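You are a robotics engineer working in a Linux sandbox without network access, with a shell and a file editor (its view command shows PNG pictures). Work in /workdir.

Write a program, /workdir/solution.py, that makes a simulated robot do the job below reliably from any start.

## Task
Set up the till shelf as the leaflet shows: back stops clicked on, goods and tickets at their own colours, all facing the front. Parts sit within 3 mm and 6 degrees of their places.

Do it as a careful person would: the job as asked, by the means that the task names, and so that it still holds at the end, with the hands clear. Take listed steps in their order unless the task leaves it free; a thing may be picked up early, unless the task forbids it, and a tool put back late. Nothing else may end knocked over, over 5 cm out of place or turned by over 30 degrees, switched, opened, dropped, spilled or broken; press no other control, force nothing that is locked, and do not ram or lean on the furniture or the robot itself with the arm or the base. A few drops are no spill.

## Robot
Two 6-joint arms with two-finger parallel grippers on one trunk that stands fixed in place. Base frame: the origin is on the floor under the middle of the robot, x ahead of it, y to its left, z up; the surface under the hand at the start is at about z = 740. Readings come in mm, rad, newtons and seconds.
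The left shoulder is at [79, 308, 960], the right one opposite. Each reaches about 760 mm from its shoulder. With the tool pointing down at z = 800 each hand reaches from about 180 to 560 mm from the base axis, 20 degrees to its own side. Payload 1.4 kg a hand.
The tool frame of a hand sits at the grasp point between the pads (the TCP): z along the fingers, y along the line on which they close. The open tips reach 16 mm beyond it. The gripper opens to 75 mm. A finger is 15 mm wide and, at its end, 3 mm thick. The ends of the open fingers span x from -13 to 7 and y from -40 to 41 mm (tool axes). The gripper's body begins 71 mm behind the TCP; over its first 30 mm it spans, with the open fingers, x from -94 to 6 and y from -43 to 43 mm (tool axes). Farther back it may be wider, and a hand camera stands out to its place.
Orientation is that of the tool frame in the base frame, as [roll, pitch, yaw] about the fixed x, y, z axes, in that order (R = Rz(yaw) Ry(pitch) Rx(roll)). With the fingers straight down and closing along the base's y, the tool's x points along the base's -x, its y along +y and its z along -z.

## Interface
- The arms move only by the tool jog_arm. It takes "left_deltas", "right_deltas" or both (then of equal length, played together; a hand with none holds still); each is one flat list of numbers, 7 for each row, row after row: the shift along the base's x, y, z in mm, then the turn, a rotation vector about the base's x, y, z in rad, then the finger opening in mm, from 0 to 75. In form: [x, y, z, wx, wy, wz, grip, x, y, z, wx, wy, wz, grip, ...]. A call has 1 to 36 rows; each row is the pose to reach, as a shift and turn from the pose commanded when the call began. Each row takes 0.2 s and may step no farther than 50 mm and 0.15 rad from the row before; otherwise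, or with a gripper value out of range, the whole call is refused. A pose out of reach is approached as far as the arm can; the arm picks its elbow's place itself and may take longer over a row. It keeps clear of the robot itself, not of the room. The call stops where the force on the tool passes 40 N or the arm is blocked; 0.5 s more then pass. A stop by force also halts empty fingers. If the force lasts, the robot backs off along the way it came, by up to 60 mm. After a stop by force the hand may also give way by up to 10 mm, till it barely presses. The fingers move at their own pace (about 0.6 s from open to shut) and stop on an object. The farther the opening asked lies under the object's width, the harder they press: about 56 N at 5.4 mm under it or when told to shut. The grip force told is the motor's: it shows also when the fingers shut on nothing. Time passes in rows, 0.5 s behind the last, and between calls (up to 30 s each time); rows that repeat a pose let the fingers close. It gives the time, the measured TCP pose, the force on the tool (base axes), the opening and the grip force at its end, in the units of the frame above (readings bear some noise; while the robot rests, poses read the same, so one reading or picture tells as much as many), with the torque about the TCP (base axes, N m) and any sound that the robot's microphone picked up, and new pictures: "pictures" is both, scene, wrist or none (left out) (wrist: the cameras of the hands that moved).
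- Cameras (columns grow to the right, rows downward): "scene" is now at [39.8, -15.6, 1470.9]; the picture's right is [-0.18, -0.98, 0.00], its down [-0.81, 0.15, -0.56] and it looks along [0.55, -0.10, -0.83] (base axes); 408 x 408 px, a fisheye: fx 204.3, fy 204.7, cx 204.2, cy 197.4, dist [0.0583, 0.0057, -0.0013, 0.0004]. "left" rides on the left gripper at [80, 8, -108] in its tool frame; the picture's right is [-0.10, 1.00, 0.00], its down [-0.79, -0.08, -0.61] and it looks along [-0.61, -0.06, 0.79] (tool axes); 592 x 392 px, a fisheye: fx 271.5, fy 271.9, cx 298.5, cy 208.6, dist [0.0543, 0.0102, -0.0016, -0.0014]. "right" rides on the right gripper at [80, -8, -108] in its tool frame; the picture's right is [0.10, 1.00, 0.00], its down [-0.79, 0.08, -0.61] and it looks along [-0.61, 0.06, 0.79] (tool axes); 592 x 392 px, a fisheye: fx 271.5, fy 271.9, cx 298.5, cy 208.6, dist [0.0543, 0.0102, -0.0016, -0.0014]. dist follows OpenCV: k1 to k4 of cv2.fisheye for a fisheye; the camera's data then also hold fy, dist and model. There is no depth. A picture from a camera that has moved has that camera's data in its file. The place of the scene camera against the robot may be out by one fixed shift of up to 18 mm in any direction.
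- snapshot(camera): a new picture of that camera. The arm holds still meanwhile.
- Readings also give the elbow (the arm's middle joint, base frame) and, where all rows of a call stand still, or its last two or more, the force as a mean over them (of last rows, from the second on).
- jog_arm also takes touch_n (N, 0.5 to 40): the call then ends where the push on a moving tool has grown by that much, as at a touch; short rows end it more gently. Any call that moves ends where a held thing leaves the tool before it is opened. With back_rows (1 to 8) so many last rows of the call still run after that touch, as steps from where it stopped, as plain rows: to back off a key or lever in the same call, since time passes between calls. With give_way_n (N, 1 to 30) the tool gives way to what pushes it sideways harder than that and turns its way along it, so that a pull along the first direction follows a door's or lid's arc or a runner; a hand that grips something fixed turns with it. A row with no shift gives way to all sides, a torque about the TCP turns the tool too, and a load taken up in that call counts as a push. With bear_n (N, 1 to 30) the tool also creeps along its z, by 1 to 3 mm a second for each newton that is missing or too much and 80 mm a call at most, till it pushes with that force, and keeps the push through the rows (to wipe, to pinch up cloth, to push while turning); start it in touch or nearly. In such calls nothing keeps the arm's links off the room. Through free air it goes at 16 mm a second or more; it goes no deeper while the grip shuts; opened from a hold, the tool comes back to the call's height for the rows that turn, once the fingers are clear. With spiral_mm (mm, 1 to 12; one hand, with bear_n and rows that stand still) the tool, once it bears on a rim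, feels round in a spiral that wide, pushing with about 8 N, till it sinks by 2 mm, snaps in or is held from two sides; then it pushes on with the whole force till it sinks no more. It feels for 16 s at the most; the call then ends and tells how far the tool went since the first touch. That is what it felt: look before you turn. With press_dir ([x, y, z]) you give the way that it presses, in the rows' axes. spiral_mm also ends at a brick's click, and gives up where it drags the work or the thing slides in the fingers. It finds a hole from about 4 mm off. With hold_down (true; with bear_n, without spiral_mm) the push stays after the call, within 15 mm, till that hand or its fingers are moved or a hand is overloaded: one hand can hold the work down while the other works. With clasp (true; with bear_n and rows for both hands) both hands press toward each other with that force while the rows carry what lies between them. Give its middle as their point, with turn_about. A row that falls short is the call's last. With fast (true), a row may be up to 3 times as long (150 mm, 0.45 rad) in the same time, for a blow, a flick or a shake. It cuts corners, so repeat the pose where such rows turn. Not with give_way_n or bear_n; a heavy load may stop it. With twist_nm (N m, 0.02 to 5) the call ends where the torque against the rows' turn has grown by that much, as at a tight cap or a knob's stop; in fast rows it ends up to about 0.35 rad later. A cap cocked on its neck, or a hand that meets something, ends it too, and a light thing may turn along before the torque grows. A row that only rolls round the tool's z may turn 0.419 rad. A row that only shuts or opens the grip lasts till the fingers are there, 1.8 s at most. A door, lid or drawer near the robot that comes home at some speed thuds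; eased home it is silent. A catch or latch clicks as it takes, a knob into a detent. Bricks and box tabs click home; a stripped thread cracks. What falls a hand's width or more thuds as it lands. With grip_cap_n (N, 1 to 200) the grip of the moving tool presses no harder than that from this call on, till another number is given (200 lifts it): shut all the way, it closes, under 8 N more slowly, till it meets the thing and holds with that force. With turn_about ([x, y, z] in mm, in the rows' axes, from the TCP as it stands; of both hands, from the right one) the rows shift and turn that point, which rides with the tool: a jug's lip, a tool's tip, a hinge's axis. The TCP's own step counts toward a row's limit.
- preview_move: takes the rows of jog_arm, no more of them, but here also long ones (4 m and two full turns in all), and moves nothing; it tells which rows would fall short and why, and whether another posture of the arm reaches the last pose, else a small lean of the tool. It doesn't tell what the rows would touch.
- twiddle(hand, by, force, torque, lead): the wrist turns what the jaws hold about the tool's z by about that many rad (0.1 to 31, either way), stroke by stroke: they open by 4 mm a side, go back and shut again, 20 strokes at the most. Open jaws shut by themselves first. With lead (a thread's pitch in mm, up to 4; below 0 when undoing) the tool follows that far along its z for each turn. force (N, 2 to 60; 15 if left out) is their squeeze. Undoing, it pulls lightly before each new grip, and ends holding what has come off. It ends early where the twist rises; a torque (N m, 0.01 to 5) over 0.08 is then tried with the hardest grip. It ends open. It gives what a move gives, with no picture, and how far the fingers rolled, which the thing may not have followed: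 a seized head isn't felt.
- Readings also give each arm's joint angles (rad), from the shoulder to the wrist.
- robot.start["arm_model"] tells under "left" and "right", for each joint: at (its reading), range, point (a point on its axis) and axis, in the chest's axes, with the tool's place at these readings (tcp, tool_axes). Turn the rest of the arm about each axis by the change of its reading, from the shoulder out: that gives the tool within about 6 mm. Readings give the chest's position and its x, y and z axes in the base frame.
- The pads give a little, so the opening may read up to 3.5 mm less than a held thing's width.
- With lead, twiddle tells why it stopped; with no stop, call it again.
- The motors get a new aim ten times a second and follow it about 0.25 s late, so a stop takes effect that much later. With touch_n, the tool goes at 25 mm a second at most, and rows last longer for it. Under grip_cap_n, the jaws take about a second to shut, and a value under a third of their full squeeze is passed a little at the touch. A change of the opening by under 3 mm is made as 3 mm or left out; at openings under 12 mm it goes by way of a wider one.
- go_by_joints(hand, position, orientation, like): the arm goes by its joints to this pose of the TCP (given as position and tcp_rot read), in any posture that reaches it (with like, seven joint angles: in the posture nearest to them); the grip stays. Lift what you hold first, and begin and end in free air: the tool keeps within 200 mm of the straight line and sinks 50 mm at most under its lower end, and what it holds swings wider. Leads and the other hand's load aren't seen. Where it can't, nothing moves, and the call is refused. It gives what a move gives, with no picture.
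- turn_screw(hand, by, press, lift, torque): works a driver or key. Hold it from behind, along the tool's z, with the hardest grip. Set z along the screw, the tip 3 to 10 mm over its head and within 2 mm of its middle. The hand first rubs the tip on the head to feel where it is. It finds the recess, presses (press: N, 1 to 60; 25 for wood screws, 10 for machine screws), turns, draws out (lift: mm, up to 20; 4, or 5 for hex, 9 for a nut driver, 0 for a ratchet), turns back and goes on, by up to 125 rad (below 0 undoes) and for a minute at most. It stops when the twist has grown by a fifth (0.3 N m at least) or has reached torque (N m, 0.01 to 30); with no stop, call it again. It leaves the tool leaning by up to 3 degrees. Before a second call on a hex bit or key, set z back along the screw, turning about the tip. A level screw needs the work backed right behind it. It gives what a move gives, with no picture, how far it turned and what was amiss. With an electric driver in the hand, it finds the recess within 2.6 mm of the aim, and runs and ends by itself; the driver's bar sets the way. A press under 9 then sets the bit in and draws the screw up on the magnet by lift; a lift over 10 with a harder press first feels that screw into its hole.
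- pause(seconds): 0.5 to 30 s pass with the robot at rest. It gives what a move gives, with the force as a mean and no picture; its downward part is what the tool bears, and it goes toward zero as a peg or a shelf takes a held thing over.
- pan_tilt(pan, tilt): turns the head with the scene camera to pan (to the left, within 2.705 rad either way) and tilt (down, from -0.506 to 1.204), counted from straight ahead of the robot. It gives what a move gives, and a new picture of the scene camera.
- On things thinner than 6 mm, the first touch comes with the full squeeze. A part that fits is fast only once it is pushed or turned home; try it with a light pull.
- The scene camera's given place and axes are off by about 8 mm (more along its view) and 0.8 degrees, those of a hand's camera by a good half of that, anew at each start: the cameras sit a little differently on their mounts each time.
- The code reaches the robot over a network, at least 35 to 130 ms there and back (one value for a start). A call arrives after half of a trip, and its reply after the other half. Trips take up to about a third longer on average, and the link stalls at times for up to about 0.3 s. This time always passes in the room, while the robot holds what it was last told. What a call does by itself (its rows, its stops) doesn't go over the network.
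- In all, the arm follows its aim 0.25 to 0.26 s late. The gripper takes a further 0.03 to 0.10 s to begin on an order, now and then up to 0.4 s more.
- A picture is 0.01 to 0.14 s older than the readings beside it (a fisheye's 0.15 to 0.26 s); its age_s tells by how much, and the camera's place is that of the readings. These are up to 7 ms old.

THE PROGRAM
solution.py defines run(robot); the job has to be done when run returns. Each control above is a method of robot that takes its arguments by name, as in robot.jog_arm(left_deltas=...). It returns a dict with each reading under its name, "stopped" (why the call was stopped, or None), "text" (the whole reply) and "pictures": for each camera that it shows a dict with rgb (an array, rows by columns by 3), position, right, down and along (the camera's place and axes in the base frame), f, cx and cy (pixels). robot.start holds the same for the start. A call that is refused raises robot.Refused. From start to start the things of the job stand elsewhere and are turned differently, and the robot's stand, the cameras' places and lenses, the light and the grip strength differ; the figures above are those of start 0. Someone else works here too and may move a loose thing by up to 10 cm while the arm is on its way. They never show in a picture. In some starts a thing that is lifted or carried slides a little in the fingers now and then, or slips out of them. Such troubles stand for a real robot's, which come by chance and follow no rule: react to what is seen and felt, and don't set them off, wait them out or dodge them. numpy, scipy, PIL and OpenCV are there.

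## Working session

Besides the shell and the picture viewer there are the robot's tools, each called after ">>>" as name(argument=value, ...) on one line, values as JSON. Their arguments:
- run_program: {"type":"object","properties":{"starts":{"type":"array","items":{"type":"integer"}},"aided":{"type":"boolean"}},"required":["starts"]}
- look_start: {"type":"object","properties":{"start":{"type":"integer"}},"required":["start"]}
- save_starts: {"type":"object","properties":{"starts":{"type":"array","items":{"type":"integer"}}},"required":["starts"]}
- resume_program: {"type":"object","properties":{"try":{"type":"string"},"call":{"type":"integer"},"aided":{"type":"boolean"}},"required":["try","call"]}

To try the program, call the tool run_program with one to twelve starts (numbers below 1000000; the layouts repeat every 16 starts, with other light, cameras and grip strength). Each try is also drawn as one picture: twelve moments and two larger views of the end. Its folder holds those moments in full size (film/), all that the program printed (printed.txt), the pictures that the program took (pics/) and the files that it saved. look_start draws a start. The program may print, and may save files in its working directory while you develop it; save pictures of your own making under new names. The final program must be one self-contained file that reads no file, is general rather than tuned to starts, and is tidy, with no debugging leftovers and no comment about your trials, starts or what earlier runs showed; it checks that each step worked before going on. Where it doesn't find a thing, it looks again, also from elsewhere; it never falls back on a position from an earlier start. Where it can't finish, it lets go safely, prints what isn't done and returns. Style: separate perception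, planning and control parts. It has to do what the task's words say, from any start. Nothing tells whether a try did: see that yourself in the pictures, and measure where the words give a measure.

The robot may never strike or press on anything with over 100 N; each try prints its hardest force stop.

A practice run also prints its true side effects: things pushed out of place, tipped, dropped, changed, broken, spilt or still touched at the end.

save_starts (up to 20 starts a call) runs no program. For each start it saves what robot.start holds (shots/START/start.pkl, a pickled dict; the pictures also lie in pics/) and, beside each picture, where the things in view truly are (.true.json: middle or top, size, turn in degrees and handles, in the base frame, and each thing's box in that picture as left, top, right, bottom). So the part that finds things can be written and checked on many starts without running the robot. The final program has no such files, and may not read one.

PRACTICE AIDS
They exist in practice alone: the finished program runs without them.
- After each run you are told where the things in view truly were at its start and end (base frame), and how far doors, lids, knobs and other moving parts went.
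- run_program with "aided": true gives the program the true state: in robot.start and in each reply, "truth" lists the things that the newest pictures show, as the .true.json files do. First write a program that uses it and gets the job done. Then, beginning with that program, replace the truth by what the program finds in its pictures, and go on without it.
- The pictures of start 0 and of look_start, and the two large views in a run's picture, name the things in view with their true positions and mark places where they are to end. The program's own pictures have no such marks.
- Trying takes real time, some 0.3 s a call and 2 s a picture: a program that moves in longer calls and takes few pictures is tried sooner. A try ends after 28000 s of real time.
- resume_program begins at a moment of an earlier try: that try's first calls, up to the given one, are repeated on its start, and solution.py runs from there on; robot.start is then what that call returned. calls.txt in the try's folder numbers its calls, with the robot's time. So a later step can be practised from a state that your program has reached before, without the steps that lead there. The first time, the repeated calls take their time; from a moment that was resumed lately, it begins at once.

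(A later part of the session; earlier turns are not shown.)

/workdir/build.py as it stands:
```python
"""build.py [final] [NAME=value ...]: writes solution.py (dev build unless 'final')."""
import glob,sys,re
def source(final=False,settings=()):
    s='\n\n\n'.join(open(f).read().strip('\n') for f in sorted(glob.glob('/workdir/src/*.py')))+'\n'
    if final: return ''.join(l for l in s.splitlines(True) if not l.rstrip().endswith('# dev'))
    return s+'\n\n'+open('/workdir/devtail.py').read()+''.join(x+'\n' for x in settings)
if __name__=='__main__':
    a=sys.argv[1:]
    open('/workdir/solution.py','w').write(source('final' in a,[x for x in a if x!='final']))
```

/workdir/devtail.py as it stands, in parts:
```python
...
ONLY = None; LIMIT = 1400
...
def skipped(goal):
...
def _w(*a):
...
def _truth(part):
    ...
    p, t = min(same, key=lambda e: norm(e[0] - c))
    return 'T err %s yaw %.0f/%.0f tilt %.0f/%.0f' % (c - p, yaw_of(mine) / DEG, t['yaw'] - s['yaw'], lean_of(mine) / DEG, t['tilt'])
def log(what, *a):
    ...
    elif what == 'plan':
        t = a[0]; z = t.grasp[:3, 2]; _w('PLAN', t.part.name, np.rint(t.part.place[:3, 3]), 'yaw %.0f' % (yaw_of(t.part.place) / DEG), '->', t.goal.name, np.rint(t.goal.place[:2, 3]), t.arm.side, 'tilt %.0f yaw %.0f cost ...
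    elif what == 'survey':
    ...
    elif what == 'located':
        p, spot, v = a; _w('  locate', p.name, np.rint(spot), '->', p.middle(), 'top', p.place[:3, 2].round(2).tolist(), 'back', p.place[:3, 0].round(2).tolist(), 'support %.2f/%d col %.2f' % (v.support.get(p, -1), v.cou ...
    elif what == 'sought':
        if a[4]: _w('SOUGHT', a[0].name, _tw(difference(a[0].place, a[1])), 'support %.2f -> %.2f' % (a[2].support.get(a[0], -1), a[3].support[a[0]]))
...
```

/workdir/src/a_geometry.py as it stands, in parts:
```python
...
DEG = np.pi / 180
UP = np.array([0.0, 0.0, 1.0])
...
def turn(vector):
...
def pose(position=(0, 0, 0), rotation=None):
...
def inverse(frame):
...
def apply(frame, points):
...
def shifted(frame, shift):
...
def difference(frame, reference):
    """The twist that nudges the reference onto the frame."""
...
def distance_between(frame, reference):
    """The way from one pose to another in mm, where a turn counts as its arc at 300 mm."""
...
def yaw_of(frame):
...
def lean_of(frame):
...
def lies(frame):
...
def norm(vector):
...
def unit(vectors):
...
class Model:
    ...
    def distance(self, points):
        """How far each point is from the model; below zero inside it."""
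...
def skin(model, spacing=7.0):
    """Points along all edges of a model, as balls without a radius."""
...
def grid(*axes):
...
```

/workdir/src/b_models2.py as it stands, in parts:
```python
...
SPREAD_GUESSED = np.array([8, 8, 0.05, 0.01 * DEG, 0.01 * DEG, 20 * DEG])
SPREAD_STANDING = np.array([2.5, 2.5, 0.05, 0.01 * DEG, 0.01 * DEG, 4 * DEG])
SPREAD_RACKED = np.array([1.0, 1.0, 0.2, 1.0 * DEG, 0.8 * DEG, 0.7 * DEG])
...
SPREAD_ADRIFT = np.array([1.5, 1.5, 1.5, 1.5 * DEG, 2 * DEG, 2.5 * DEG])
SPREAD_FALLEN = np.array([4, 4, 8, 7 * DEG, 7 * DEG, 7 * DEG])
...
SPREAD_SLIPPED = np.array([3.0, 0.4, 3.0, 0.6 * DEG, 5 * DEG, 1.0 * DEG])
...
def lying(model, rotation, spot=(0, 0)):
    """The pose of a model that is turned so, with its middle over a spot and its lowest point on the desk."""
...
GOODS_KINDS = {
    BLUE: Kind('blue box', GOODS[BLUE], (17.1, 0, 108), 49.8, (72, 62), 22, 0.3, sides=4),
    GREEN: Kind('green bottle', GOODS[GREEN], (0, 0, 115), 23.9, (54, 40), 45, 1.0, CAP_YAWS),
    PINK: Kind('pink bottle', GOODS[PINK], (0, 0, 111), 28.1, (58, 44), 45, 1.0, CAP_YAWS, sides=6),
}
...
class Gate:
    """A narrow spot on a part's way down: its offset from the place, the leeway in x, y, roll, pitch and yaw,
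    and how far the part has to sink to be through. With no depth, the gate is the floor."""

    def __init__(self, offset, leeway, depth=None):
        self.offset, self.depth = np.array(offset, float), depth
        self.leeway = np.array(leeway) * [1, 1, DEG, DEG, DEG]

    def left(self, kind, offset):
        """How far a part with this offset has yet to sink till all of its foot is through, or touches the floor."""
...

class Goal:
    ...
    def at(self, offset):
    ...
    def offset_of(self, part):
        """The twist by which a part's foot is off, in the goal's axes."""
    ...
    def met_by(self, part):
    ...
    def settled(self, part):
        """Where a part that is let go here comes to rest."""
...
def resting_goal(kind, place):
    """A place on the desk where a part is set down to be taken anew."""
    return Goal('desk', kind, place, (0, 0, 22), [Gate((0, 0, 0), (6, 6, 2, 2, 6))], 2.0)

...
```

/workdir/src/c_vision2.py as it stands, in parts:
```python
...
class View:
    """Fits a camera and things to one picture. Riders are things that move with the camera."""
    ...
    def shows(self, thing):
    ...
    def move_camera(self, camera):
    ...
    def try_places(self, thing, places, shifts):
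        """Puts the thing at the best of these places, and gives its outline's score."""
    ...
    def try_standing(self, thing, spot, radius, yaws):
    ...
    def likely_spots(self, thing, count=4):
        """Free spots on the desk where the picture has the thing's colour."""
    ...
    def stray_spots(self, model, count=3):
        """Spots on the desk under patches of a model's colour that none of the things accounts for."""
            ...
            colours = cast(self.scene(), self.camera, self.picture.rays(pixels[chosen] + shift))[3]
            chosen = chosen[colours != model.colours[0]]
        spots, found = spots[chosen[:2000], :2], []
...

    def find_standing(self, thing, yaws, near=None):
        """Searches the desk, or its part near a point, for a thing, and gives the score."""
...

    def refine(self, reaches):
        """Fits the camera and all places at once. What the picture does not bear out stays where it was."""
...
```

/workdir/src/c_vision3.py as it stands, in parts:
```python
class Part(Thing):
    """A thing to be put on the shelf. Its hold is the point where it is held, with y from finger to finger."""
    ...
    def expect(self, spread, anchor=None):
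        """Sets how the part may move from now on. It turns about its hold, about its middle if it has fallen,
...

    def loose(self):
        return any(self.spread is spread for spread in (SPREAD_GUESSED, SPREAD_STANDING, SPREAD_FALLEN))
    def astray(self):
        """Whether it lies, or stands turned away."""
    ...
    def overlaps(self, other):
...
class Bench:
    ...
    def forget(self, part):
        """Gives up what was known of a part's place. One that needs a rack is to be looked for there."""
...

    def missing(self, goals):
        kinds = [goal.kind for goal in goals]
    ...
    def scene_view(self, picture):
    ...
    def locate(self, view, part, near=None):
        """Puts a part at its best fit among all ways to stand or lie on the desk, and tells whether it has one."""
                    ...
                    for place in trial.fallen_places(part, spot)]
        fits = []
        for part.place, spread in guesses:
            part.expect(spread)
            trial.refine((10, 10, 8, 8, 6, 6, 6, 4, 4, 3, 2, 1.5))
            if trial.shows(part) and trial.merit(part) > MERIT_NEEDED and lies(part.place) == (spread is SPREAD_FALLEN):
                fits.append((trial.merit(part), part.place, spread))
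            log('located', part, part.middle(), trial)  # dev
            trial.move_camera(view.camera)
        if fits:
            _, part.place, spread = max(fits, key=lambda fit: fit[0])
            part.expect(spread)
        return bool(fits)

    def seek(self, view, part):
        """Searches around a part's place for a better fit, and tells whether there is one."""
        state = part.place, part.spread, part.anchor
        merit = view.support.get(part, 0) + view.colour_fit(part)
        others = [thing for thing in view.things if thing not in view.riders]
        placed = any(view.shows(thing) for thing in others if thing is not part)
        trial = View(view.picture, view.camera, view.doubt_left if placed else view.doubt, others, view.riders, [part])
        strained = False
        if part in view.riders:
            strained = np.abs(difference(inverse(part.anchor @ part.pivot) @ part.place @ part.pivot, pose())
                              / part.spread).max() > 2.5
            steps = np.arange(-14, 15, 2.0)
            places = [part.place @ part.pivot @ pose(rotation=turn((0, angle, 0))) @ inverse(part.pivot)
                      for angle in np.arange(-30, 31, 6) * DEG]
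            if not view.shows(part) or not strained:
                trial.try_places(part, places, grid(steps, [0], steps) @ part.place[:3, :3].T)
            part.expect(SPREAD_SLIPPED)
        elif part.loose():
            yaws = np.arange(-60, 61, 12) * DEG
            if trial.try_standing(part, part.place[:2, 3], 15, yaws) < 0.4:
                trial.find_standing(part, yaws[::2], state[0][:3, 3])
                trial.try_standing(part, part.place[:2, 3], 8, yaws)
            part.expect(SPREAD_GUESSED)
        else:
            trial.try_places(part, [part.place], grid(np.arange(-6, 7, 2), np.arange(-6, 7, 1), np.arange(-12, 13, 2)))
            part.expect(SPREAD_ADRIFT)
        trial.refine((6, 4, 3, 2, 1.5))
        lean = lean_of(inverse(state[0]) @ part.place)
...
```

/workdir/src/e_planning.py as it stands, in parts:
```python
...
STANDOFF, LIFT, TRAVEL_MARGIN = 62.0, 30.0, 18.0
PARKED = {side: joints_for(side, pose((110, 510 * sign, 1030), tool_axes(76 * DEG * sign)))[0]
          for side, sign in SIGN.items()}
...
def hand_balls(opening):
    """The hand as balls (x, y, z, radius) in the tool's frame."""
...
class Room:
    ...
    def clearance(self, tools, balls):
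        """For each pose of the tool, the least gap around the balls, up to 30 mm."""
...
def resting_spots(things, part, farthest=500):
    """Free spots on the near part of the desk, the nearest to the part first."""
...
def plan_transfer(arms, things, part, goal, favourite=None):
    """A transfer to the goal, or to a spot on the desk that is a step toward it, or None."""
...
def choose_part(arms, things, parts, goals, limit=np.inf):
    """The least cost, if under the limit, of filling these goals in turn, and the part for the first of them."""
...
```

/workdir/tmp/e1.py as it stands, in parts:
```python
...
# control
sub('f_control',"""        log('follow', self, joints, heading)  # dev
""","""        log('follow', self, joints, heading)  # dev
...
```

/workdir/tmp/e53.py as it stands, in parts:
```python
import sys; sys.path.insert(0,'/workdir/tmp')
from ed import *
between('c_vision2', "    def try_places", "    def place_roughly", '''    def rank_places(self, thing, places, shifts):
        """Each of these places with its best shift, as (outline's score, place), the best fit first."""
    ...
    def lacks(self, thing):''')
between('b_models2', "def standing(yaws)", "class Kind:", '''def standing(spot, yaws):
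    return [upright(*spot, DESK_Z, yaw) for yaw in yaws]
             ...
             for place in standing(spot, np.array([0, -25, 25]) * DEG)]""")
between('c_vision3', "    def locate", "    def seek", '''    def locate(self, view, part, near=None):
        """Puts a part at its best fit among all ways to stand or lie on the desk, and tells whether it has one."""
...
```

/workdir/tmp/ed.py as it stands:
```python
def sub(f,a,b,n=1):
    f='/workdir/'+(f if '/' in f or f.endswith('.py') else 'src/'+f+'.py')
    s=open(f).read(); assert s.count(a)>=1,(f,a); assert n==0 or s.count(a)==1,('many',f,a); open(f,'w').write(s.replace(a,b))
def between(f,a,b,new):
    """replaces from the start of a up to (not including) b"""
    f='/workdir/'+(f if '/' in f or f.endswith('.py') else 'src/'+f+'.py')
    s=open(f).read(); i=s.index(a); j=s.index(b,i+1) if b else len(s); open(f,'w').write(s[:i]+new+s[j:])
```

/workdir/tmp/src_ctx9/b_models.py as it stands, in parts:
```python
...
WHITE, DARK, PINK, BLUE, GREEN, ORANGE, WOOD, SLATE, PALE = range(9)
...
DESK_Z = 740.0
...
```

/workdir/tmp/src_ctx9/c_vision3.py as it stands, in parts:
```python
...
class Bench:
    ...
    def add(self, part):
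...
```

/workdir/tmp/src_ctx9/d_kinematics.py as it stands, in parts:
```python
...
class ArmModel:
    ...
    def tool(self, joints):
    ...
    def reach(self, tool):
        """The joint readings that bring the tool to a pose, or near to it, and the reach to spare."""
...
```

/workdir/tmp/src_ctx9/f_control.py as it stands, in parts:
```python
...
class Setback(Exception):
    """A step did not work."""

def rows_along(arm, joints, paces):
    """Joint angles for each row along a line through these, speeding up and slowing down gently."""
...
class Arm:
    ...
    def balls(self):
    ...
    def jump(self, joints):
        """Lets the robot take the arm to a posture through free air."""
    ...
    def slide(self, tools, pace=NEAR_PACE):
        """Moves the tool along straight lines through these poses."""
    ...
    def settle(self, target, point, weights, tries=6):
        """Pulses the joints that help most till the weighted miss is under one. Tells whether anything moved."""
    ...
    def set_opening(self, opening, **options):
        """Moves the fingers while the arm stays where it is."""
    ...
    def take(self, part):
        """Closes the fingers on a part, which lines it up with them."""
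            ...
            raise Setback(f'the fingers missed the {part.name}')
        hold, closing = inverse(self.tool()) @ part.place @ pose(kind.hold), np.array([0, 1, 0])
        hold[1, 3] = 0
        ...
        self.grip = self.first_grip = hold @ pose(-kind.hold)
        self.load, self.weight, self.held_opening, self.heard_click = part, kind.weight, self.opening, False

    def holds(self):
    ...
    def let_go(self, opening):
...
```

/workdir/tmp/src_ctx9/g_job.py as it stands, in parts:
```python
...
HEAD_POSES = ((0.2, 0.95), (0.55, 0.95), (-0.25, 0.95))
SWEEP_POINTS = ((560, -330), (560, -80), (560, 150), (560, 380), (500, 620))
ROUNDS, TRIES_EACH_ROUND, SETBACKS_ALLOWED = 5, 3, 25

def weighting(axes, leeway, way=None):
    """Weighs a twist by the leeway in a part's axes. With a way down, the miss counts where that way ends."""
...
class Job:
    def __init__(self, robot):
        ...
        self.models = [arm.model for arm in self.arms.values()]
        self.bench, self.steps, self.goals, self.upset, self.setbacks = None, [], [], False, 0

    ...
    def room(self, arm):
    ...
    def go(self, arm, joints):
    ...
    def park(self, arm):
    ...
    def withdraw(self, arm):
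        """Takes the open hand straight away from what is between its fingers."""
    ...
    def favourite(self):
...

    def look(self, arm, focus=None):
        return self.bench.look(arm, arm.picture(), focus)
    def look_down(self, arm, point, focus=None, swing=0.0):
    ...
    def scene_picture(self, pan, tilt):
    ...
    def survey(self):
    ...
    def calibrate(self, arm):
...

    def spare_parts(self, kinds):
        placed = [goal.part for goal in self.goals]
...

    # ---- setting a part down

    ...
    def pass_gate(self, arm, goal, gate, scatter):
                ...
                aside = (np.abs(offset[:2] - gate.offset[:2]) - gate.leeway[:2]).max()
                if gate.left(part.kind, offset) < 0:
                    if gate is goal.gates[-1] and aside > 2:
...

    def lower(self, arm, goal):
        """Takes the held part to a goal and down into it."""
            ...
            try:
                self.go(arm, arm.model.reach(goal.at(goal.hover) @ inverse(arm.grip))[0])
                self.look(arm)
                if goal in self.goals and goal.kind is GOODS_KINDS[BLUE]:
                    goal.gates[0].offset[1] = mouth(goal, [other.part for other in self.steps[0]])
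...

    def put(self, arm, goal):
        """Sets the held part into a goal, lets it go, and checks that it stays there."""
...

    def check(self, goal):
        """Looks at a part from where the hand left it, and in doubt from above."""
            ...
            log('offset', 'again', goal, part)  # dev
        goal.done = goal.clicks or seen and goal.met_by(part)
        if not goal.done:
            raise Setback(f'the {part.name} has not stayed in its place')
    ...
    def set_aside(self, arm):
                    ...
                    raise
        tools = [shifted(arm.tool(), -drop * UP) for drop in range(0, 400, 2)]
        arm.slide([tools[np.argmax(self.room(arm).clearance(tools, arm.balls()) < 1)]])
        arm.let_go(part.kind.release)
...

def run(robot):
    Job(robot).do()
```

```bash
cd /workdir && cat > tmp/e54.py <<'E'
import sys; sys.path.insert(0,'/workdir/tmp')
from ed import *
# vision
sub('c_vision2', "            chosen = chosen[colours != model.colours[0]]", "            chosen = chosen[~np.isin(colours, (model.colours[0], SLATE))]")
between('c_vision2', "    def find_standing", "    def refine", '''    def find_standing(self, thing, yaws):
        """Searches the desk for a thing, and gives the score."""
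        best, best_place = 0.0, thing.place
        for spot in self.likely_spots(thing):
            score = self.try_standing(thing, spot, 20, yaws)
            if score > best:
                best, best_place = score, thing.place
        thing.place = best_place
        return best

''')
between('c_vision3', "        fits = []\n", "    def look(self", '''        fits = []
        for part.place, spread in guesses:
            part.expect(spread)
            trial.refine((10, 10, 8, 8, 6, 6, 6, 4, 4, 3, 2, 1.5))
            if (trial.shows(part) and trial.merit(part) > MERIT_NEEDED and lies(part.place) == (spread is SPREAD_FALLEN)
                    and not any(part.overlaps(thing) for thing in others)):
                fits.append((trial.merit(part), part.place))
            log('located', part, part.middle(), trial)  # dev
            trial.move_camera(view.camera)
        if fits:
            part.place = max(fits, key=lambda fit: fit[0])[1]
            part.set_loose()
        return bool(fits)

    def seek(self, view, part):
        """Searches around a part's place for a better fit, and tells whether there is one."""
        place, spread, anchor = part.place, part.spread, part.anchor
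        merit, loose, middle = view.merit(part), part.loose(), part.middle()
        others = [thing for thing in view.things if thing not in view.riders]
        placed = any(view.shows(thing) for thing in others if thing is not part)
        trial = View(view.picture, view.camera, view.doubt_left if placed else view.doubt, others, view.riders, [part])
        strained, found = False, True
        if part in view.riders:
            hold = place @ part.hold
            strained = np.abs(difference(inverse(anchor @ part.hold) @ hold, pose()) / spread).max() > 2.5
            steps = np.arange(-14, 15, 2.0)
            places = [hold @ pose(rotation=turn((0, angle, 0))) @ inverse(part.hold)
                      for angle in np.arange(-30, 31, 6) * DEG]
            if not view.shows(part) or not strained:
                trial.try_places(part, places, grid(steps, [0], steps) @ hold[:3, :3].T)
            part.expect(SPREAD_SLIPPED)
        elif not loose:
            trial.try_places(part, [place], grid(np.arange(-6, 7, 2), np.arange(-6, 7, 1), np.arange(-12, 13, 2)))
            part.expect(SPREAD_ADRIFT)
        elif not part.astray() and trial.try_standing(part, place[:2, 3], 15, np.arange(-60, 61, 12) * DEG) >= 0.4:
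            part.expect(SPREAD_GUESSED)
        else:
            found = self.locate(view, part, middle)
        trial.refine((6, 4, 3, 2, 1.5))
        gain_needed = (-0.03 if strained else 0.1) + (0 if loose else 0.01 * lean_of(inverse(place) @ part.place) / DEG)
        better = found and trial.shows(part) and trial.merit(part) > merit + gain_needed
        log('sought', part, place, view, trial, better)  # dev
        if not better:
            trial.move_camera(view.camera)
            part.place = place
            part.expect(spread, anchor)
        elif loose:
            part.set_loose()
        else:
            part.expect(spread, part.place if part in view.riders else None)
        view.camera = trial.camera
        return better

''')
sub('c_vision3', '''    def loose(self):''', '''    def set_loose(self):
        self.expect(SPREAD_FALLEN if lies(self.place) else SPREAD_STANDING)

    def loose(self):''')
sub('c_vision3', '''    def missing(self, goals):''', '''    def discover(self, view, kind):
        """Looks in a hand camera's picture for one more part of this kind, and tells whether there is one."""
        part = Part(kind, pose(), SPREAD_GUESSED)
        found = self.locate(view, part)
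        if found:
            self.add(part)
        return found

    def missing(self, goals):''')
# models
sub('b_models2', '''    and how far the part has to sink to be through. With no depth, the gate is the floor."""

    def __init__(self, offset, leeway, depth=None):
        self.offset, self.depth = np.array(offset, float), depth''', '''    and how far the part has to sink to be through. With no depth, the gate is the floor. With slack, its height
    is known only that well."""

    def __init__(self, offset, leeway, depth=None, slack=0.0):
        self.offset, self.depth, self.slack = np.array(offset, float), depth, slack''')
sub('b_models2', "[Gate((0, 0, 0), (6, 6, 2, 2, 6))], 2.0)", "[Gate((0, 0, 0), (6, 6, 2, 2, 6), slack=5)], 2.0)")
# control
between('f_control', "        hold, closing = inverse", "        self.load, self.weight, self.held_opening", '''        closing = (inverse(part.place) @ self.tool())[:3, 1]
        yaw = np.arctan2(-closing[0], closing[1])
        part.hold = pose(kind.hold, turn((yaw if kind.capped else np.pi * round(yaw / np.pi)) * UP))
        hold = inverse(self.tool()) @ part.place @ part.hold
        hold[1, 3] = 0
        hold[:3, :3] = turn(np.cross(hold[:3, 1], (0, 1, 0))) @ hold[:3, :3]
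        self.grip = self.first_grip = hold @ inverse(part.hold)
''')
sub('f_control', '''def rows_along(''', '''class Impasse(Setback):
    """A step cannot work as things stand."""


def rows_along(''')
# job
sub('g_job', "ROUNDS, TRIES_EACH_ROUND, SETBACKS_ALLOWED = 5, 3, 25", "TRIES_IN_ALL, TRIES_IN_A_ROW, TRIES_LOST_BY_IMPASSE = 80, 4, 8")
sub('g_job', "        self.bench, self.steps, self.goals, self.upset, self.setbacks = None, [], [], False, 0",
 "        self.bench, self.steps, self.goals = None, [], []\n        self.setback, self.lost, self.tries_left = None, [], TRIES_IN_ALL")
between('g_job', "    def spare_parts", "    # ---- setting a part down", '''    def look_at(self, point, focus=None, swing=0.0):
        """Looks down on a point with the nearer hand."""
        arm = self.arms['left' if point[1] > 0 else 'right']
        self.calibrate(arm)
        return self.look_down(arm, point, focus, swing)

    def hunting_spots(self, kind):
        """Spots where the scene camera sees a part's colour astray, then spots all over the desk."""
        for head in HEAD_POSES:
            self.clear_hands()
            yield from self.bench.scene_view(self.scene_picture(*head)).stray_spots(kind.model)
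        yield from SWEEP_POINTS

    def hunt(self, kind):
        """Looks for a part that is not where it was, and may have fallen over."""
        for spot in self.hunting_spots(kind):
            log('hunt', kind.name, spot)  # dev
            if self.bench.discover(self.look_at(np.r_[spot, DESK_Z]), kind):
                return
        raise Impasse(f'the {kind.name} is not to be found')

    def lose(self, part):
        self.bench.forget(part)
        self.lost += [part.kind] * part.kind.stands
        for goal in self.goals:
            if goal.part is part:
                goal.part = None

    # ---- taking a part

    def spare_parts(self, kinds):
        placed = [goal.part for goal in self.goals]
        return [part for part in self.bench.parts if part.kind in kinds and part not in placed]

    def choose(self, goal):
        """The part for a goal: one that is astray, or else with an eye on the goals that draw on the same parts."""
        if goal.part:
            return goal.part
        if not self.spare_parts([goal.kind]):
            self.hunt(goal.kind)
        parts = self.spare_parts([goal.kind])
        for part in parts:
            if len(parts) == 1 or part.astray() and plan_transfer(self.models, self.bench.things, part, goal):
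                return part
        kinds = [other.kind for step in self.steps if goal in step for other in step]
        pending = [other for other in self.goals if other.kind in kinds and not other.part and other is not goal]
        spare = [part for part in self.spare_parts(kinds) if not part.astray()]
        return choose_part(self.models, self.bench.things, spare, [goal] + pending)[1] or parts[0]

    def approach(self, part, goal):
        """Brings a hand close to a part, with the part in sight."""
        seen, swings = False, [0.3, -0.3]
        for _ in range(8):
            transfer = plan_transfer(self.models, self.bench.things, part, goal, self.favourite())
            if transfer is None:
                if not swings:
                    raise Impasse(f'the {part.name} cannot be taken and brought there')
                self.look_at(part.middle(), part, swings.pop())
                continue
            log('plan', transfer)  # dev
            arm = self.arms[transfer.arm.side]
            if not arm.model.calibrated:
                self.calibrate(arm)
                continue
            if seen and distance_between(arm.tool(), transfer.standoff) < 45:
                return arm, transfer
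            arm.asked_opening = part.kind.opening
            self.go(arm, arm.model.reach(transfer.standoff)[0])
            seen = self.look(arm, part).shows(part)
            if not seen and not self.look_down(arm, part.middle(), part).shows(part):
                self.lose(part)
                raise Setback(f'the {part.name} is not where it was')
        raise Setback(f'the {part.name} cannot be approached')

    def pick(self, arm, transfer):
        part = transfer.part
        weights = weighting(part.place, (2 if part.kind.stands else 0.8, 2, 2, 2 * DEG, 5 * DEG, 2 * DEG))
        arm.slide([transfer.standoff] * (distance_between(arm.tool(), transfer.standoff) > 15)
                  + [part.place @ transfer.grasp])
        self.look(arm, part)
        if distance_between(arm.tool(), part.place @ transfer.grasp) > 35:
            raise Setback(f'the {part.name} has been moved')
        arm.settle(part.place @ transfer.grasp, (0, 0, 0), weights, 4)
        arm.take(part)
        for goal in self.goals:
            if goal.part is part:
                goal.part = None
                return self.lift(arm, goal)
        arm.slide([shifted(arm.tool(), LIFT * UP)])

''')
sub('g_job', "                if gate.left(part.kind, offset) < 0:", "                if gate.left(part.kind, offset) < gate.slack:")
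between('g_job', "    def put(self", "    def check(self", '''    def let_down(self, arm):
        """Lowers the held part onto whatever is under it, and lets it go."""
        part = arm.load
        tools = [shifted(arm.tool(), -drop * UP) for drop in range(0, 400, 2)]
        arm.slide([tools[np.argmax(self.room(arm).clearance(tools, arm.balls()) < 0.5)]])
        arm.let_go(part.kind.release)
        part.set_loose()
        self.withdraw(arm)

    def put(self, arm, goal):
        """Sets the held part into a goal, lets it go, and checks that it stays there. A part that slips out right
        over its goal is looked for in it."""
        part = arm.load
        if lies(goal.place):
            self.hover(arm, goal)
            return self.let_down(arm)
        try:
            self.lower(arm, goal)
        except Setback as setback:
            if arm.holds() or goal not in self.goals or norm(goal.offset_of(part)[:2]) > 12:
                raise
            print(f'{goal.name}: {setback}')
        arm.let_go(part.kind.release)
        goal.part, goal.done = part, goal.clicks and arm.heard_click
        part.place = goal.settled(part)
        part.expect(part.kind.play, part.place)
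        self.withdraw(arm)
        goal.viewpoint = arm, arm.joints
        if goal in self.goals:
            return self.check(goal)
        if part.kind.stands:
            part.set_loose()
        self.look(arm, part)
        if not part.kind.stands:
            part.expect(SPREAD_RACKED, part.place)

''')
sub('g_job', '''    def lower(self, arm, goal):''', '''    def hover(self, arm, goal):
        self.go(arm, arm.model.reach(goal.at(goal.hover) @ inverse(arm.grip))[0])
        self.look(arm)

    def lower(self, arm, goal):''')
sub('g_job', '''                self.go(arm, arm.model.reach(goal.at(goal.hover) @ inverse(arm.grip))[0])
                self.look(arm)
                if goal in''', '''                self.hover(arm, goal)
                if goal in''')
sub('g_job', "        goal.done = goal.clicks or seen and goal.met_by(part)\n", "        if not goal.clicks:\n            goal.done = seen and goal.met_by(part)\n")
between('g_job', "        tools = [shifted(arm.tool(), -drop * UP) for drop in range(0, 400, 2)]\n        arm.slide([tools[np.argmax(self.room(arm).clearance(tools, arm.balls()) < 1)]])", "def run(robot)", '''        self.let_down(arm)
        self.lose(part)

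    def recover(self):
        """Frees the hands, takes them out of the way, and looks for what has been lost."""
        for arm in self.arms.values():
            if arm.holds():
                self.set_aside(arm)
            elif arm.load:
                self.lose(arm.load)
                arm.let_go(arm.load.kind.opening)
            elif self.room(arm).clearance([arm.tool()], arm.balls())[0] < 20:
                self.withdraw(arm)
        while self.lost:
            self.hunt(self.lost.pop())

    def attempt(self, name, step, *arguments):
        """Does a step, after making good the last setback. Tells whether that went well."""
        try:
            if self.setback:
                self.recover()
            self.setback = None
            step(*arguments)
        except (Setback, self.robot.Refused) as setback:
            log('SETBACK', setback)  # dev
            print(f'{name}: {setback}')
            self.setback = setback
        return self.setback is None

    def carry(self, goal):
        arm, transfer = self.approach(self.choose(goal), goal)
        self.pick(arm, transfer)
        self.put(arm, transfer.goal)

    def clear_hands(self):
        for arm in self.arms.values():
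            self.park(arm)

    def work_on(self, goal):
        for _ in range(TRIES_IN_A_ROW):
            if goal.done or self.tries_left <= 0:
                return
            self.tries_left -= 1
            self.attempt(goal.name, self.carry, goal)
            if isinstance(self.setback, Impasse):
                self.tries_left -= TRIES_LOST_BY_IMPASSE
                return

    def work(self):
        """Works on the first step of the leaflet that is not done, till all are done or the tries are used up."""
        while self.tries_left > 0:
            step = next((step for step in self.steps if not all(goal.done for goal in step)), None)
            step = next(filter(lambda s: not all(g.done for g in s), ([g for g in s if not skipped(g)] for s in self.steps)), None)  # dev
            if step is None:
                return
            for goal in step:
                self.work_on(goal)
            if all(goal.done for goal in step):
                self.attempt('second look', self.check_tickets, step)

    def do(self):
        for arm in self.arms.values():
            arm.jump(PARKED[arm.side])
            arm.parked = True
        self.survey()
        if self.bench is None:
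            return print('Nothing is done: the shelf was not found.')
        self.work()
        for _ in range(3):
            if self.attempt('clearing the hands', self.clear_hands):
                break
        undone = [goal.name for goal in self.goals if not goal.done]
        undone = [goal.name for goal in self.goals if not goal.done and not skipped(goal)]  # dev
        print('Not done: ' + ', '.join(undone) if undone else 'The shelf is set up.')


''')
E
python tmp/e54.py && python build.py && python -c "import solution" && sed -n '/def set_aside/,/def attempt/p' src/g_job.py && cat exp14.py | head -40
```

```text
    def set_aside(self, arm):
        """Puts the held part back in its rack or on the desk. Failing that, lets it down where it is."""
        part = arm.load
        for rest in itertools.islice(plan_rests(arm.model, self.bench.things, part, arm.grip), 2):
            try:
                return self.put(arm, rest)
            except Setback:
                if not arm.holds():
                    raise
        self.let_down(arm)
        self.lose(part)

    def recover(self):
        """Frees the hands, takes them out of the way, and looks for what has been lost."""
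        for arm in self.arms.values():
            if arm.holds():
                self.set_aside(arm)
            elif arm.load:
                self.lose(arm.load)
                arm.let_go(arm.load.kind.opening)
            elif self.room(arm).clearance([arm.tool()], arm.balls())[0] < 20:
                self.withdraw(arm)
        while self.lost:
            self.hunt(self.lost.pop())

    def attempt(self, name, step, *arguments):
LIMIT = 480
_V = [0]
def _tt(tag):
    t = [t for t in _TRUE['all'] if t['name'] == 'blue price ticket']
    return '%s %s' % (tag, ('%d(%d,%d)' % (t[0]['tilt'], t[0]['centre'][0], t[0]['centre'][2])) if t else '?')
def _let_go(self, opening):
    v = _V[0] % 3; _V[0] += 1; out = [_tt('held')]
    self.load, self.weight = None, 0.0
    self.set_opening(0, grip_cap_n=(1, 1, 4)[v]); out.append(_tt('relaxed %.1f' % self.opening))
    self.robot.pause(seconds=0.5); out.append(_tt('later'))
    if v == 1:
        self.set_opening(51); out.append(_tt('ajar %.1f' % self.opening))
    self.set_opening(opening); out.append(_tt('open %.1f' % self.opening))
    self.robot.pause(seconds=1.0); out.append(_tt('later'))
    _w('REL', 'ABC'[v], *out)
Arm.let_go = _let_go
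def _run(robot):
    job = Job(robot)
    for arm in job.arms.values():
        arm.jump(PARKED[arm.side]); arm.parked = True
    job.survey()
    goal = job.steps[-1][0]; goal.seat = goal.at((0, 0, -0.5))
    for r in range(25):
        goal.done = False
        job.attempt(goal.name, job.carry, goal)
        if _NOW[0] > 430: break
```

```bash
cd /workdir && python - <<'E'
import sys; sys.path.insert(0,'/workdir/tmp')
from ed import *
sub('g_job', '''            elif arm.load:
                self.lose(arm.load)
                arm.let_go(arm.load.kind.opening)
''', '''            elif arm.load:
                self.lose(arm.load)
                arm.let_go(arm.load.kind.opening)
                self.withdraw(arm)
''')
sub('devtail.py', """    return 'T err %s yaw""", """    if lies(mine) or t['tilt'] > 15: return 'T err %s tilt %.0f/%.0f' % (c - p, lean_of(mine) / DEG, t['tilt'])
    return 'T err %s yaw""")
sub('devtail.py', """_w('PLAN', t.part.name, np.rint(t.part.place[:3, 3]), 'yaw %.0f' % (yaw_of(t.part.place) / DEG), '->', t.goal.name, np.rint(t.goal.place[:2, 3]),""",
 """_st = lambda p: 'top %s' % p[:3, 2].round(1).tolist() if lies(p) else 'yaw %.0f' % (yaw_of(p) / DEG); _w('PLAN', t.part.name, np.rint(t.part.place[:3, 3]), _st(t.part.place), '->', t.goal.name, np.rint(t.goal.place[:2, 3]), _st(t.goal.place),""")
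sub('devtail.py', """        p, spot, v = a; _w('  locate'""", """        p, spot, v = a
        if v.shows(p): _w('  locate'""")
E
cat > exp15.py <<'E'
LIMIT = 900; ONLY = ['rear']
def mouth(goal, dividers): return 0.0
_truth0 = _truth
def _truth(part): return _truth0(part) if part else ''
_DROPPED = set(); _lower = Job.lower
def _dropping(self, arm, goal):
    part = arm.load
    if part.kind not in _DROPPED:
        _DROPPED.add(part.kind)
        rng = np.random.default_rng(int(abs(self.robot.start['left_position'][0]) * 10) + len(_DROPPED))
        spots = resting_spots(self.bench.things, part, 600)
        for _ in range(300):
            spot = spots[rng.integers(min(25, len(spots)))]; a = rng.uniform(0, 2 * np.pi)
            if part.kind is GOODS_KINDS[BLUE]: R = turn(rng.uniform(-2, 2) * UP) @ turn((0, -45 * DEG, 0))
            else: R = turn(np.array([np.cos(a), np.sin(a), 0]) * 48 * DEG) @ turn(rng.uniform(-1, 1) * UP)
            place = shifted(lying(part.model, R, spot), 12 * UP); tool = place @ inverse(arm.grip)
            flat = lying(part.model, turn(42 * DEG * unit(np.cross(UP, R[:, 2]))) @ R, spot + 35 * unit(R[:2, 2]))
            room = self.room(arm)
            if arm.model.reach(tool)[1] > 10 and room.clearance([tool], hand_balls(75))[0] > 15 and all(t.model.distance(apply(inverse(t.place) @ flat, part.kind.skin[:, :3])).min() > 12 for t in self.bench.things if t is not part): break
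        self.go(arm, arm.model.reach(tool)[0]); arm.set_opening(75); arm.opening = 0
        _w('DROPPED', part.name, np.rint(spot), R[:, 2])
        raise Setback('dropped on purpose')
    return _lower(self, arm, goal)
Job.lower = _dropping
E
python build.py "$(cat exp15.py)" && python -c "import solution"
```

```text
(no output)
```

>>> run_program(starts=[0,1,5,3], aided=true)

```text
start 0: the program ran to its end; ended at 608 s after 394 calls; force stops 0; side effects: ts goods01 is still touched; picture: runs/030_start0/film.png
truly, at the start (base frame, mm): shelf divider middle [540.0, 153.0, 775.0], turned -90.0 degrees; shelf divider middle [540.0, 107.0, 775.0], turned -90.0 degrees; bubble mix bottle middle [539.0, -269.0, 801.0], turned -85.0 degrees; bubble mix bottle middle [639.0, -370.0, 801.0], turned -102.0 degrees; pink price ticket middle [585.0, 225.0, 769.0], turned -90.0 degrees; cotton bud box middle [637.0, -256.0, 799.0], turned -115.0 degrees; cotton bud box middle [435.0, -390.0, 799.0], turned -98.0 degrees; blue price ticket middle [465.0, 225.0, 769.0], turned -90.0 degrees; hand gel bottle middle [465.0, -243.0, 803.0], turned -109.0 degrees; hand gel bottle middle [540.0, -378.0, 803.0], turned -106.0 degrees; green price ticket middle [525.0, 225.0, 769.0], turned -90.0 degrees; back stop middle [443.0, 295.0, 774.0], turned -82.0 degrees; back stop middle [540.0, 312.0, 774.0], turned -81.0 degrees; back stop middle [727.0, 272.0, 774.0], turned -95.0 degrees; till shelf middle [534.0, -50.0, 774.0], turned -90.0 degrees
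truly, at the end (base frame, mm): shelf divider middle [540.0, 153.0, 775.0], turned -90.0 degrees; shelf divider middle [540.0, 107.0, 775.0], turned -90.0 degrees; bubble mix bottle middle [539.0, -269.0, 801.0], turned -85.0 degrees; bubble mix bottle middle [332.0, 378.0, 787.0], turned 3.0 degrees; pink price ticket middle [585.0, 225.0, 769.0], turned -90.0 degrees; cotton bud box middle [510.0, -54.0, 802.0], turned 92.0 degrees; cotton bud box middle [605.0, -487.0, 799.0], turned -64.0 degrees; blue price ticket middle [465.0, 225.0, 769.0], turned -90.0 degrees; hand gel bottle middle [363.0, -254.0, 803.0], turned -89.0 degrees; hand gel bottle middle [523.0, -119.0, 827.0], turned -91.0 degrees; green price ticket middle [525.0, 225.0, 769.0], turned -90.0 degrees; back stop middle [443.0, 295.0, 774.0], turned -82.0 degrees; back stop middle [540.0, 312.0, 774.0], turned -81.0 degrees; back stop middle [727.0, 272.0, 774.0], turned -95.0 degrees; till shelf middle [534.0, -50.0, 774.0], turned -90.0 degrees
f 7 to 252 entries
rear pink bottle: deltas must be a list of 7 to 252 entries
rear pink bottle: deltas must be a list of 7 to 252 entries
rear blue box: deltas must be a list of 7 to 252 entries
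rear blue box: deltas must be a list of 7 to 252 entries
rear blue box: deltas must be a list of 7 to 252 entries
rear blue box: deltas must be a list of 7 to 252 entries
rear pink bottle: deltas must be a list of 7 to 252 entries
rear pink bottle: deltas must be a list of 7 to 252 entries
rear pink bottle: deltas must be a list of 7 to 252 entries
rear pink bottle: deltas must be a list of 7 to 252 entries
rear blue box: deltas must be a list of 7 to 252 entries
rear blue box: deltas must be a list of 7 to 252 entries
rear blue box: deltas must be a list of 7 to 252 entries
rear blue box: deltas must be a list of 7 to 252 entries
rear pink bottle: deltas must be a list of 7 to 252 entries
rear pink bottle: deltas must be a list of 7 to 252 entries
rear pink bottle: deltas must be a list of 7 to 252 entries
rear pink bottle: deltas must be a list of 7 to 252 entries
rear blue box: deltas must be a list of 7 to 252 entries
rear blue box: deltas must be a list of 7 to 252 entries
rear blue box: deltas must be a list of 7 to 252 entries
rear blue box: deltas must be a list of 7 to 252 entries
rear pink bottle: deltas must be a list of 7 to 252 entries
rear pink bottle: deltas must be a list of 7 to 252 entries
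rear pink bottle: deltas must be a list of 7 to 252 entries
rear pink bottle: deltas must be a list of 7 to 252 entries
rear blue box: deltas must be a list of 7 to 252 entries
rear blue box: deltas must be a list of 7 to 252 entries
rear blue box: deltas must be a list of 7 to 252 entries
rear blue box: deltas must be a list of 7 to 252 entries
rear pink bottle: deltas must be a list of 7 to 252 entries
rear pink bottle: deltas must be a list of 7 to 252 entries
rear pink bottle: deltas must be a list of 7 to 252 entries
rear pink bottle: deltas must be a list of 7 to 252 entries
rear blue box: deltas must be a list of 7 to 252 entries
rear blue box: deltas must be a list of 7 to 252 entries
rear blue box: deltas must be a list of 7 to 252 entries
rear blue box: deltas must be a list of 7 to 252 entries
clearing the hands: deltas must be a list of 7 to 252 entries
clearing the hands: deltas must be a list of 7 to 252 entries
clearing the hands: deltas must be a list of 7 to 252 entries
Not done: rear blue box, rear pink bottle
wall 923 s, sim 580 s, calls 394

start 1: the program ran to its end; ended at 344 s after 195 calls; force stops 0; side effects: none; picture: runs/030_start1/film.png
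truly, at the start (base frame, mm): shelf divider middle [540.0, 103.0, 775.0], turned -90.0 degrees; shelf divider middle [540.0, 57.0, 775.0], turned -90.0 degrees; bubble mix bottle middle [561.0, -310.0, 801.0], turned -85.0 degrees; bubble mix bottle middle [690.0, -368.0, 801.0], turned -86.0 degrees; pink price ticket middle [585.0, 175.0, 769.0], turned -90.0 degrees; cotton bud box middle [716.0, -191.0, 799.0], turned -89.0 degrees; cotton bud box middle [440.0, -405.0, 799.0], turned -59.0 degrees; blue price ticket middle [465.0, 175.0, 769.0], turned -90.0 degrees; hand gel bottle middle [404.0, -278.0, 803.0], turned -114.0 degrees; hand gel bottle middle [536.0, -414.0, 803.0], turned -83.0 degrees; green price ticket middle [525.0, 175.0, 769.0], turned -90.0 degrees; back stop middle [363.0, 213.0, 774.0], turned -60.0 degrees; back stop middle [516.0, 283.0, 774.0], turned -106.0 degrees; back stop middle [689.0, 176.0, 774.0], turned -105.0 degrees; till shelf middle [534.0, -100.0, 774.0], turned -90.0 degrees
truly, at the end (base frame, mm): shelf divider middle [540.0, 103.0, 775.0], turned -90.0 degrees; shelf divider middle [540.0, 57.0, 775.0], turned -90.0 degrees; bubble mix bottle middle [542.0, -24.0, 825.0], turned -90.0 degrees; bubble mix bottle middle [427.0, -449.0, 801.0], turned -90.0 degrees; pink price ticket middle [585.0, 175.0, 769.0], turned -90.0 degrees; cotton bud box middle [377.0, 286.0, 758.0], turned -80.0 degrees; cotton bud box middle [521.0, -94.0, 823.0], turned -90.0 degrees; blue price ticket middle [465.0, 174.0, 769.0], turned -90.0 degrees; hand gel bottle middle [524.0, -170.0, 827.0], turned -89.0 degrees; hand gel bottle middle [340.0, -51.0, 803.0], turned -126.0 degrees; green price ticket middle [525.0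, 175.0, 769.0], turned -90.0 degrees; back stop middle [363.0, 213.0, 774.0], turned -60.0 degrees; back stop middle [516.0, 283.0, 774.0], turned -106.0 degrees; back stop middle [689.0, 176.0, 774.0], turned -105.0 degrees
rear blue box: dropped on purpose
rear blue box: deltas must be a list of 7 to 252 entries
rear green bottle: dropped on purpose
rear pink bottle: dropped on purpose
The shelf is set up.
wall 571 s, sim 344 s, calls 195

start 5: the program ran to its end; ended at 766 s after 442 calls; force stops 0; side effects: none; picture: runs/030_start5/film.png
truly, at the start (base frame, mm): shelf divider middle [490.0, 503.0, 775.0], turned -90.0 degrees; shelf divider middle [490.0, 457.0, 775.0], turned -90.0 degrees; bubble mix bottle middle [490.0, 143.0, 801.0], turned -100.0 degrees; bubble mix bottle middle [667.0, -4.0, 801.0], turned -93.0 degrees; pink price ticket middle [535.0, 575.0, 769.0], turned -90.0 degrees; cotton bud box middle [655.0, 231.0, 799.0], turned -66.0 degrees; cotton bud box middle [481.0, 22.0, 799.0], turned -69.0 degrees; blue price ticket middle [415.0, 575.0, 769.0], turned -90.0 degrees; hand gel bottle middle [305.0, 195.0, 803.0], turned -64.0 degrees; hand gel bottle middle [401.0, 116.0, 803.0], turned -103.0 degrees; green price ticket middle [475.0, 575.0, 769.0], turned -90.0 degrees; back stop middle [332.0, 690.0, 774.0], turned -115.0 degrees; back stop middle [605.0, 558.0, 774.0], turned -56.0 degrees; back stop middle [647.0, 643.0, 774.0], turned -59.0 degrees; till shelf middle [484.0, 300.0, 774.0], turned -90.0 degrees
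truly, at the end (base frame, mm): shelf divider middle [490.0, 503.0, 775.0], turned -90.0 degrees; shelf divider middle [490.0, 457.0, 775.0], turned -90.0 degrees; bubble mix bottle middle [492.0, 377.0, 825.0], turned -91.0 degrees; bubble mix bottle middle [667.0, -4.0, 801.0], turned -93.0 degrees; pink price ticket middle [535.0, 575.0, 769.0], turned -90.0 degrees; cotton bud box middle [655.0, 231.0, 799.0], turned -66.0 degrees; cotton bud box middle [403.0, -133.0, 758.0], turned -85.0 degrees; blue price ticket middle [415.0, 575.0, 769.0], turned -90.0 degrees; hand gel bottle middle [475.0, 231.0, 827.0], turned -91.0 degrees; hand gel bottle middle [374.0, 46.0, 759.0], turned -112.0 degrees; green price ticket middle [475.0, 575.0, 769.0], turned -90.0 degrees; back stop middle [332.0, 690.0, 774.0], turned -115.0 degrees; back stop middle [605.0, 558.0, 774.0], turned -56.0 degrees; back stop middle [647.0, 643.0, 774.0], turned -59.0 degrees
 box: deltas must be a list of 7 to 252 entries
rear blue box: deltas must be a list of 7 to 252 entries
rear blue box: deltas must be a list of 7 to 252 entries
rear blue box: deltas must be a list of 7 to 252 entries
rear blue box: deltas must be a list of 7 to 252 entries
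rear blue box: deltas must be a list of 7 to 252 entries
rear blue box: deltas must be a list of 7 to 252 entries
rear blue box: deltas must be a list of 7 to 252 entries
rear blue box: deltas must be a list of 7 to 252 entries
rear blue box: deltas must be a list of 7 to 252 entries
rear blue box: deltas must be a list of 7 to 252 entries
rear blue box: deltas must be a list of 7 to 252 entries
rear blue box: deltas must be a list of 7 to 252 entries
rear blue box: deltas must be a list of 7 to 252 entries
rear blue box: deltas must be a list of 7 to 252 entries
rear blue box: deltas must be a list of 7 to 252 entries
rear blue box: deltas must be a list of 7 to 252 entries
rear blue box: deltas must be a list of 7 to 252 entries
rear blue box: deltas must be a list of 7 to 252 entries
rear blue box: deltas must be a list of 7 to 252 entries
rear blue box: deltas must be a list of 7 to 252 entries
rear blue box: deltas must be a list of 7 to 252 entries
rear blue box: deltas must be a list of 7 to 252 entries
rear blue box: deltas must be a list of 7 to 252 entries
rear blue box: deltas must be a list of 7 to 252 entries
rear blue box: deltas must be a list of 7 to 252 entries
rear blue box: deltas must be a list of 7 to 252 entries
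rear blue box: deltas must be a list of 7 to 252 entries
rear blue box: deltas must be a list of 7 to 252 entries
rear blue box: deltas must be a list of 7 to 252 entries
rear blue box: deltas must be a list of 7 to 252 entries
rear blue box: deltas must be a list of 7 to 252 entries
rear blue box: deltas must be a list of 7 to 252 entries
rear blue box: deltas must be a list of 7 to 252 entries
rear blue box: deltas must be a list of 7 to 252 entries
rear blue box: deltas must be a list of 7 to 252 entries
rear blue box: deltas must be a list of 7 to 252 entries
rear blue box: deltas must be a list of 7 to 252 entries
rear blue box: deltas must be a list of 7 to 252 entries
rear blue box: deltas must be a list of 7 to 252 entries
rear blue box: deltas must be a list of 7 to 252 entries
rear blue box: deltas must be a list of 7 to 252 entries
rear blue box: deltas must be a list of 7 to 252 entries
Not done: rear blue box
wall 1218 s, sim 766 s, calls 442

start 3: the program ran to its end; ended at 426 s after 239 calls; force stops 0; side effects: none; picture: runs/030_start3/film.png
truly, at the start (base frame, mm): shelf divider middle [540.0, 153.0, 775.0], turned -90.0 degrees; shelf divider middle [540.0, 107.0, 775.0], turned -90.0 degrees; bubble mix bottle middle [544.0, -267.0, 801.0], turned -92.0 degrees; bubble mix bottle middle [699.0, -362.0, 801.0], turned -96.0 degrees; pink price ticket middle [585.0, 225.0, 769.0], turned -90.0 degrees; cotton bud box middle [646.0, -242.0, 799.0], turned -88.0 degrees; cotton bud box middle [441.0, -332.0, 799.0], turned -103.0 degrees; blue price ticket middle [465.0, 225.0, 769.0], turned -90.0 degrees; hand gel bottle middle [437.0, -227.0, 803.0], turned -80.0 degrees; hand gel bottle middle [568.0, -348.0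, 803.0], turned -113.0 degrees; green price ticket middle [525.0, 225.0, 769.0], turned -90.0 degrees; back stop middle [468.0, 316.0, 774.0], turned -81.0 degrees; back stop middle [413.0, 235.0, 774.0], turned -107.0 degrees; back stop middle [553.0, 365.0, 774.0], turned -68.0 degrees
truly, at the end (base frame, mm): shelf divider middle [540.0, 153.0, 775.0], turned -90.0 degrees; shelf divider middle [540.0, 107.0, 775.0], turned -90.0 degrees; bubble mix bottle middle [542.0, 27.0, 825.0], turned -91.0 degrees; bubble mix bottle middle [396.0, -430.0, 801.0], turned -90.0 degrees; pink price ticket middle [585.0, 225.0, 769.0], turned -90.0 degrees; cotton bud box middle [443.0, 446.0, 799.0], turned -91.0 degrees; cotton bud box middle [522.0, -42.0, 823.0], turned -89.0 degrees; blue price ticket middle [465.0, 225.0, 769.0], turned -90.0 degrees; hand gel bottle middle [437.0, -227.0, 803.0], turned -80.0 degrees; hand gel bottle middle [523.0, -119.0, 827.0], turned -90.0 degrees; green price ticket middle [525.0, 225.0, 769.0], turned -90.0 degrees; back stop middle [468.0, 316.0, 774.0], turned -81.0 degrees; back stop middle [413.0, 235.0, 774.0], turned -107.0 degrees; back stop middle [553.0, 365.0, 774.0], turned -68.0 degrees
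rear blue box: dropped on purpose
rear green bottle: dropped on purpose
rear pink bottle: dropped on purpose
The shelf is set up.
wall 673 s, sim 426 s, calls 239
```

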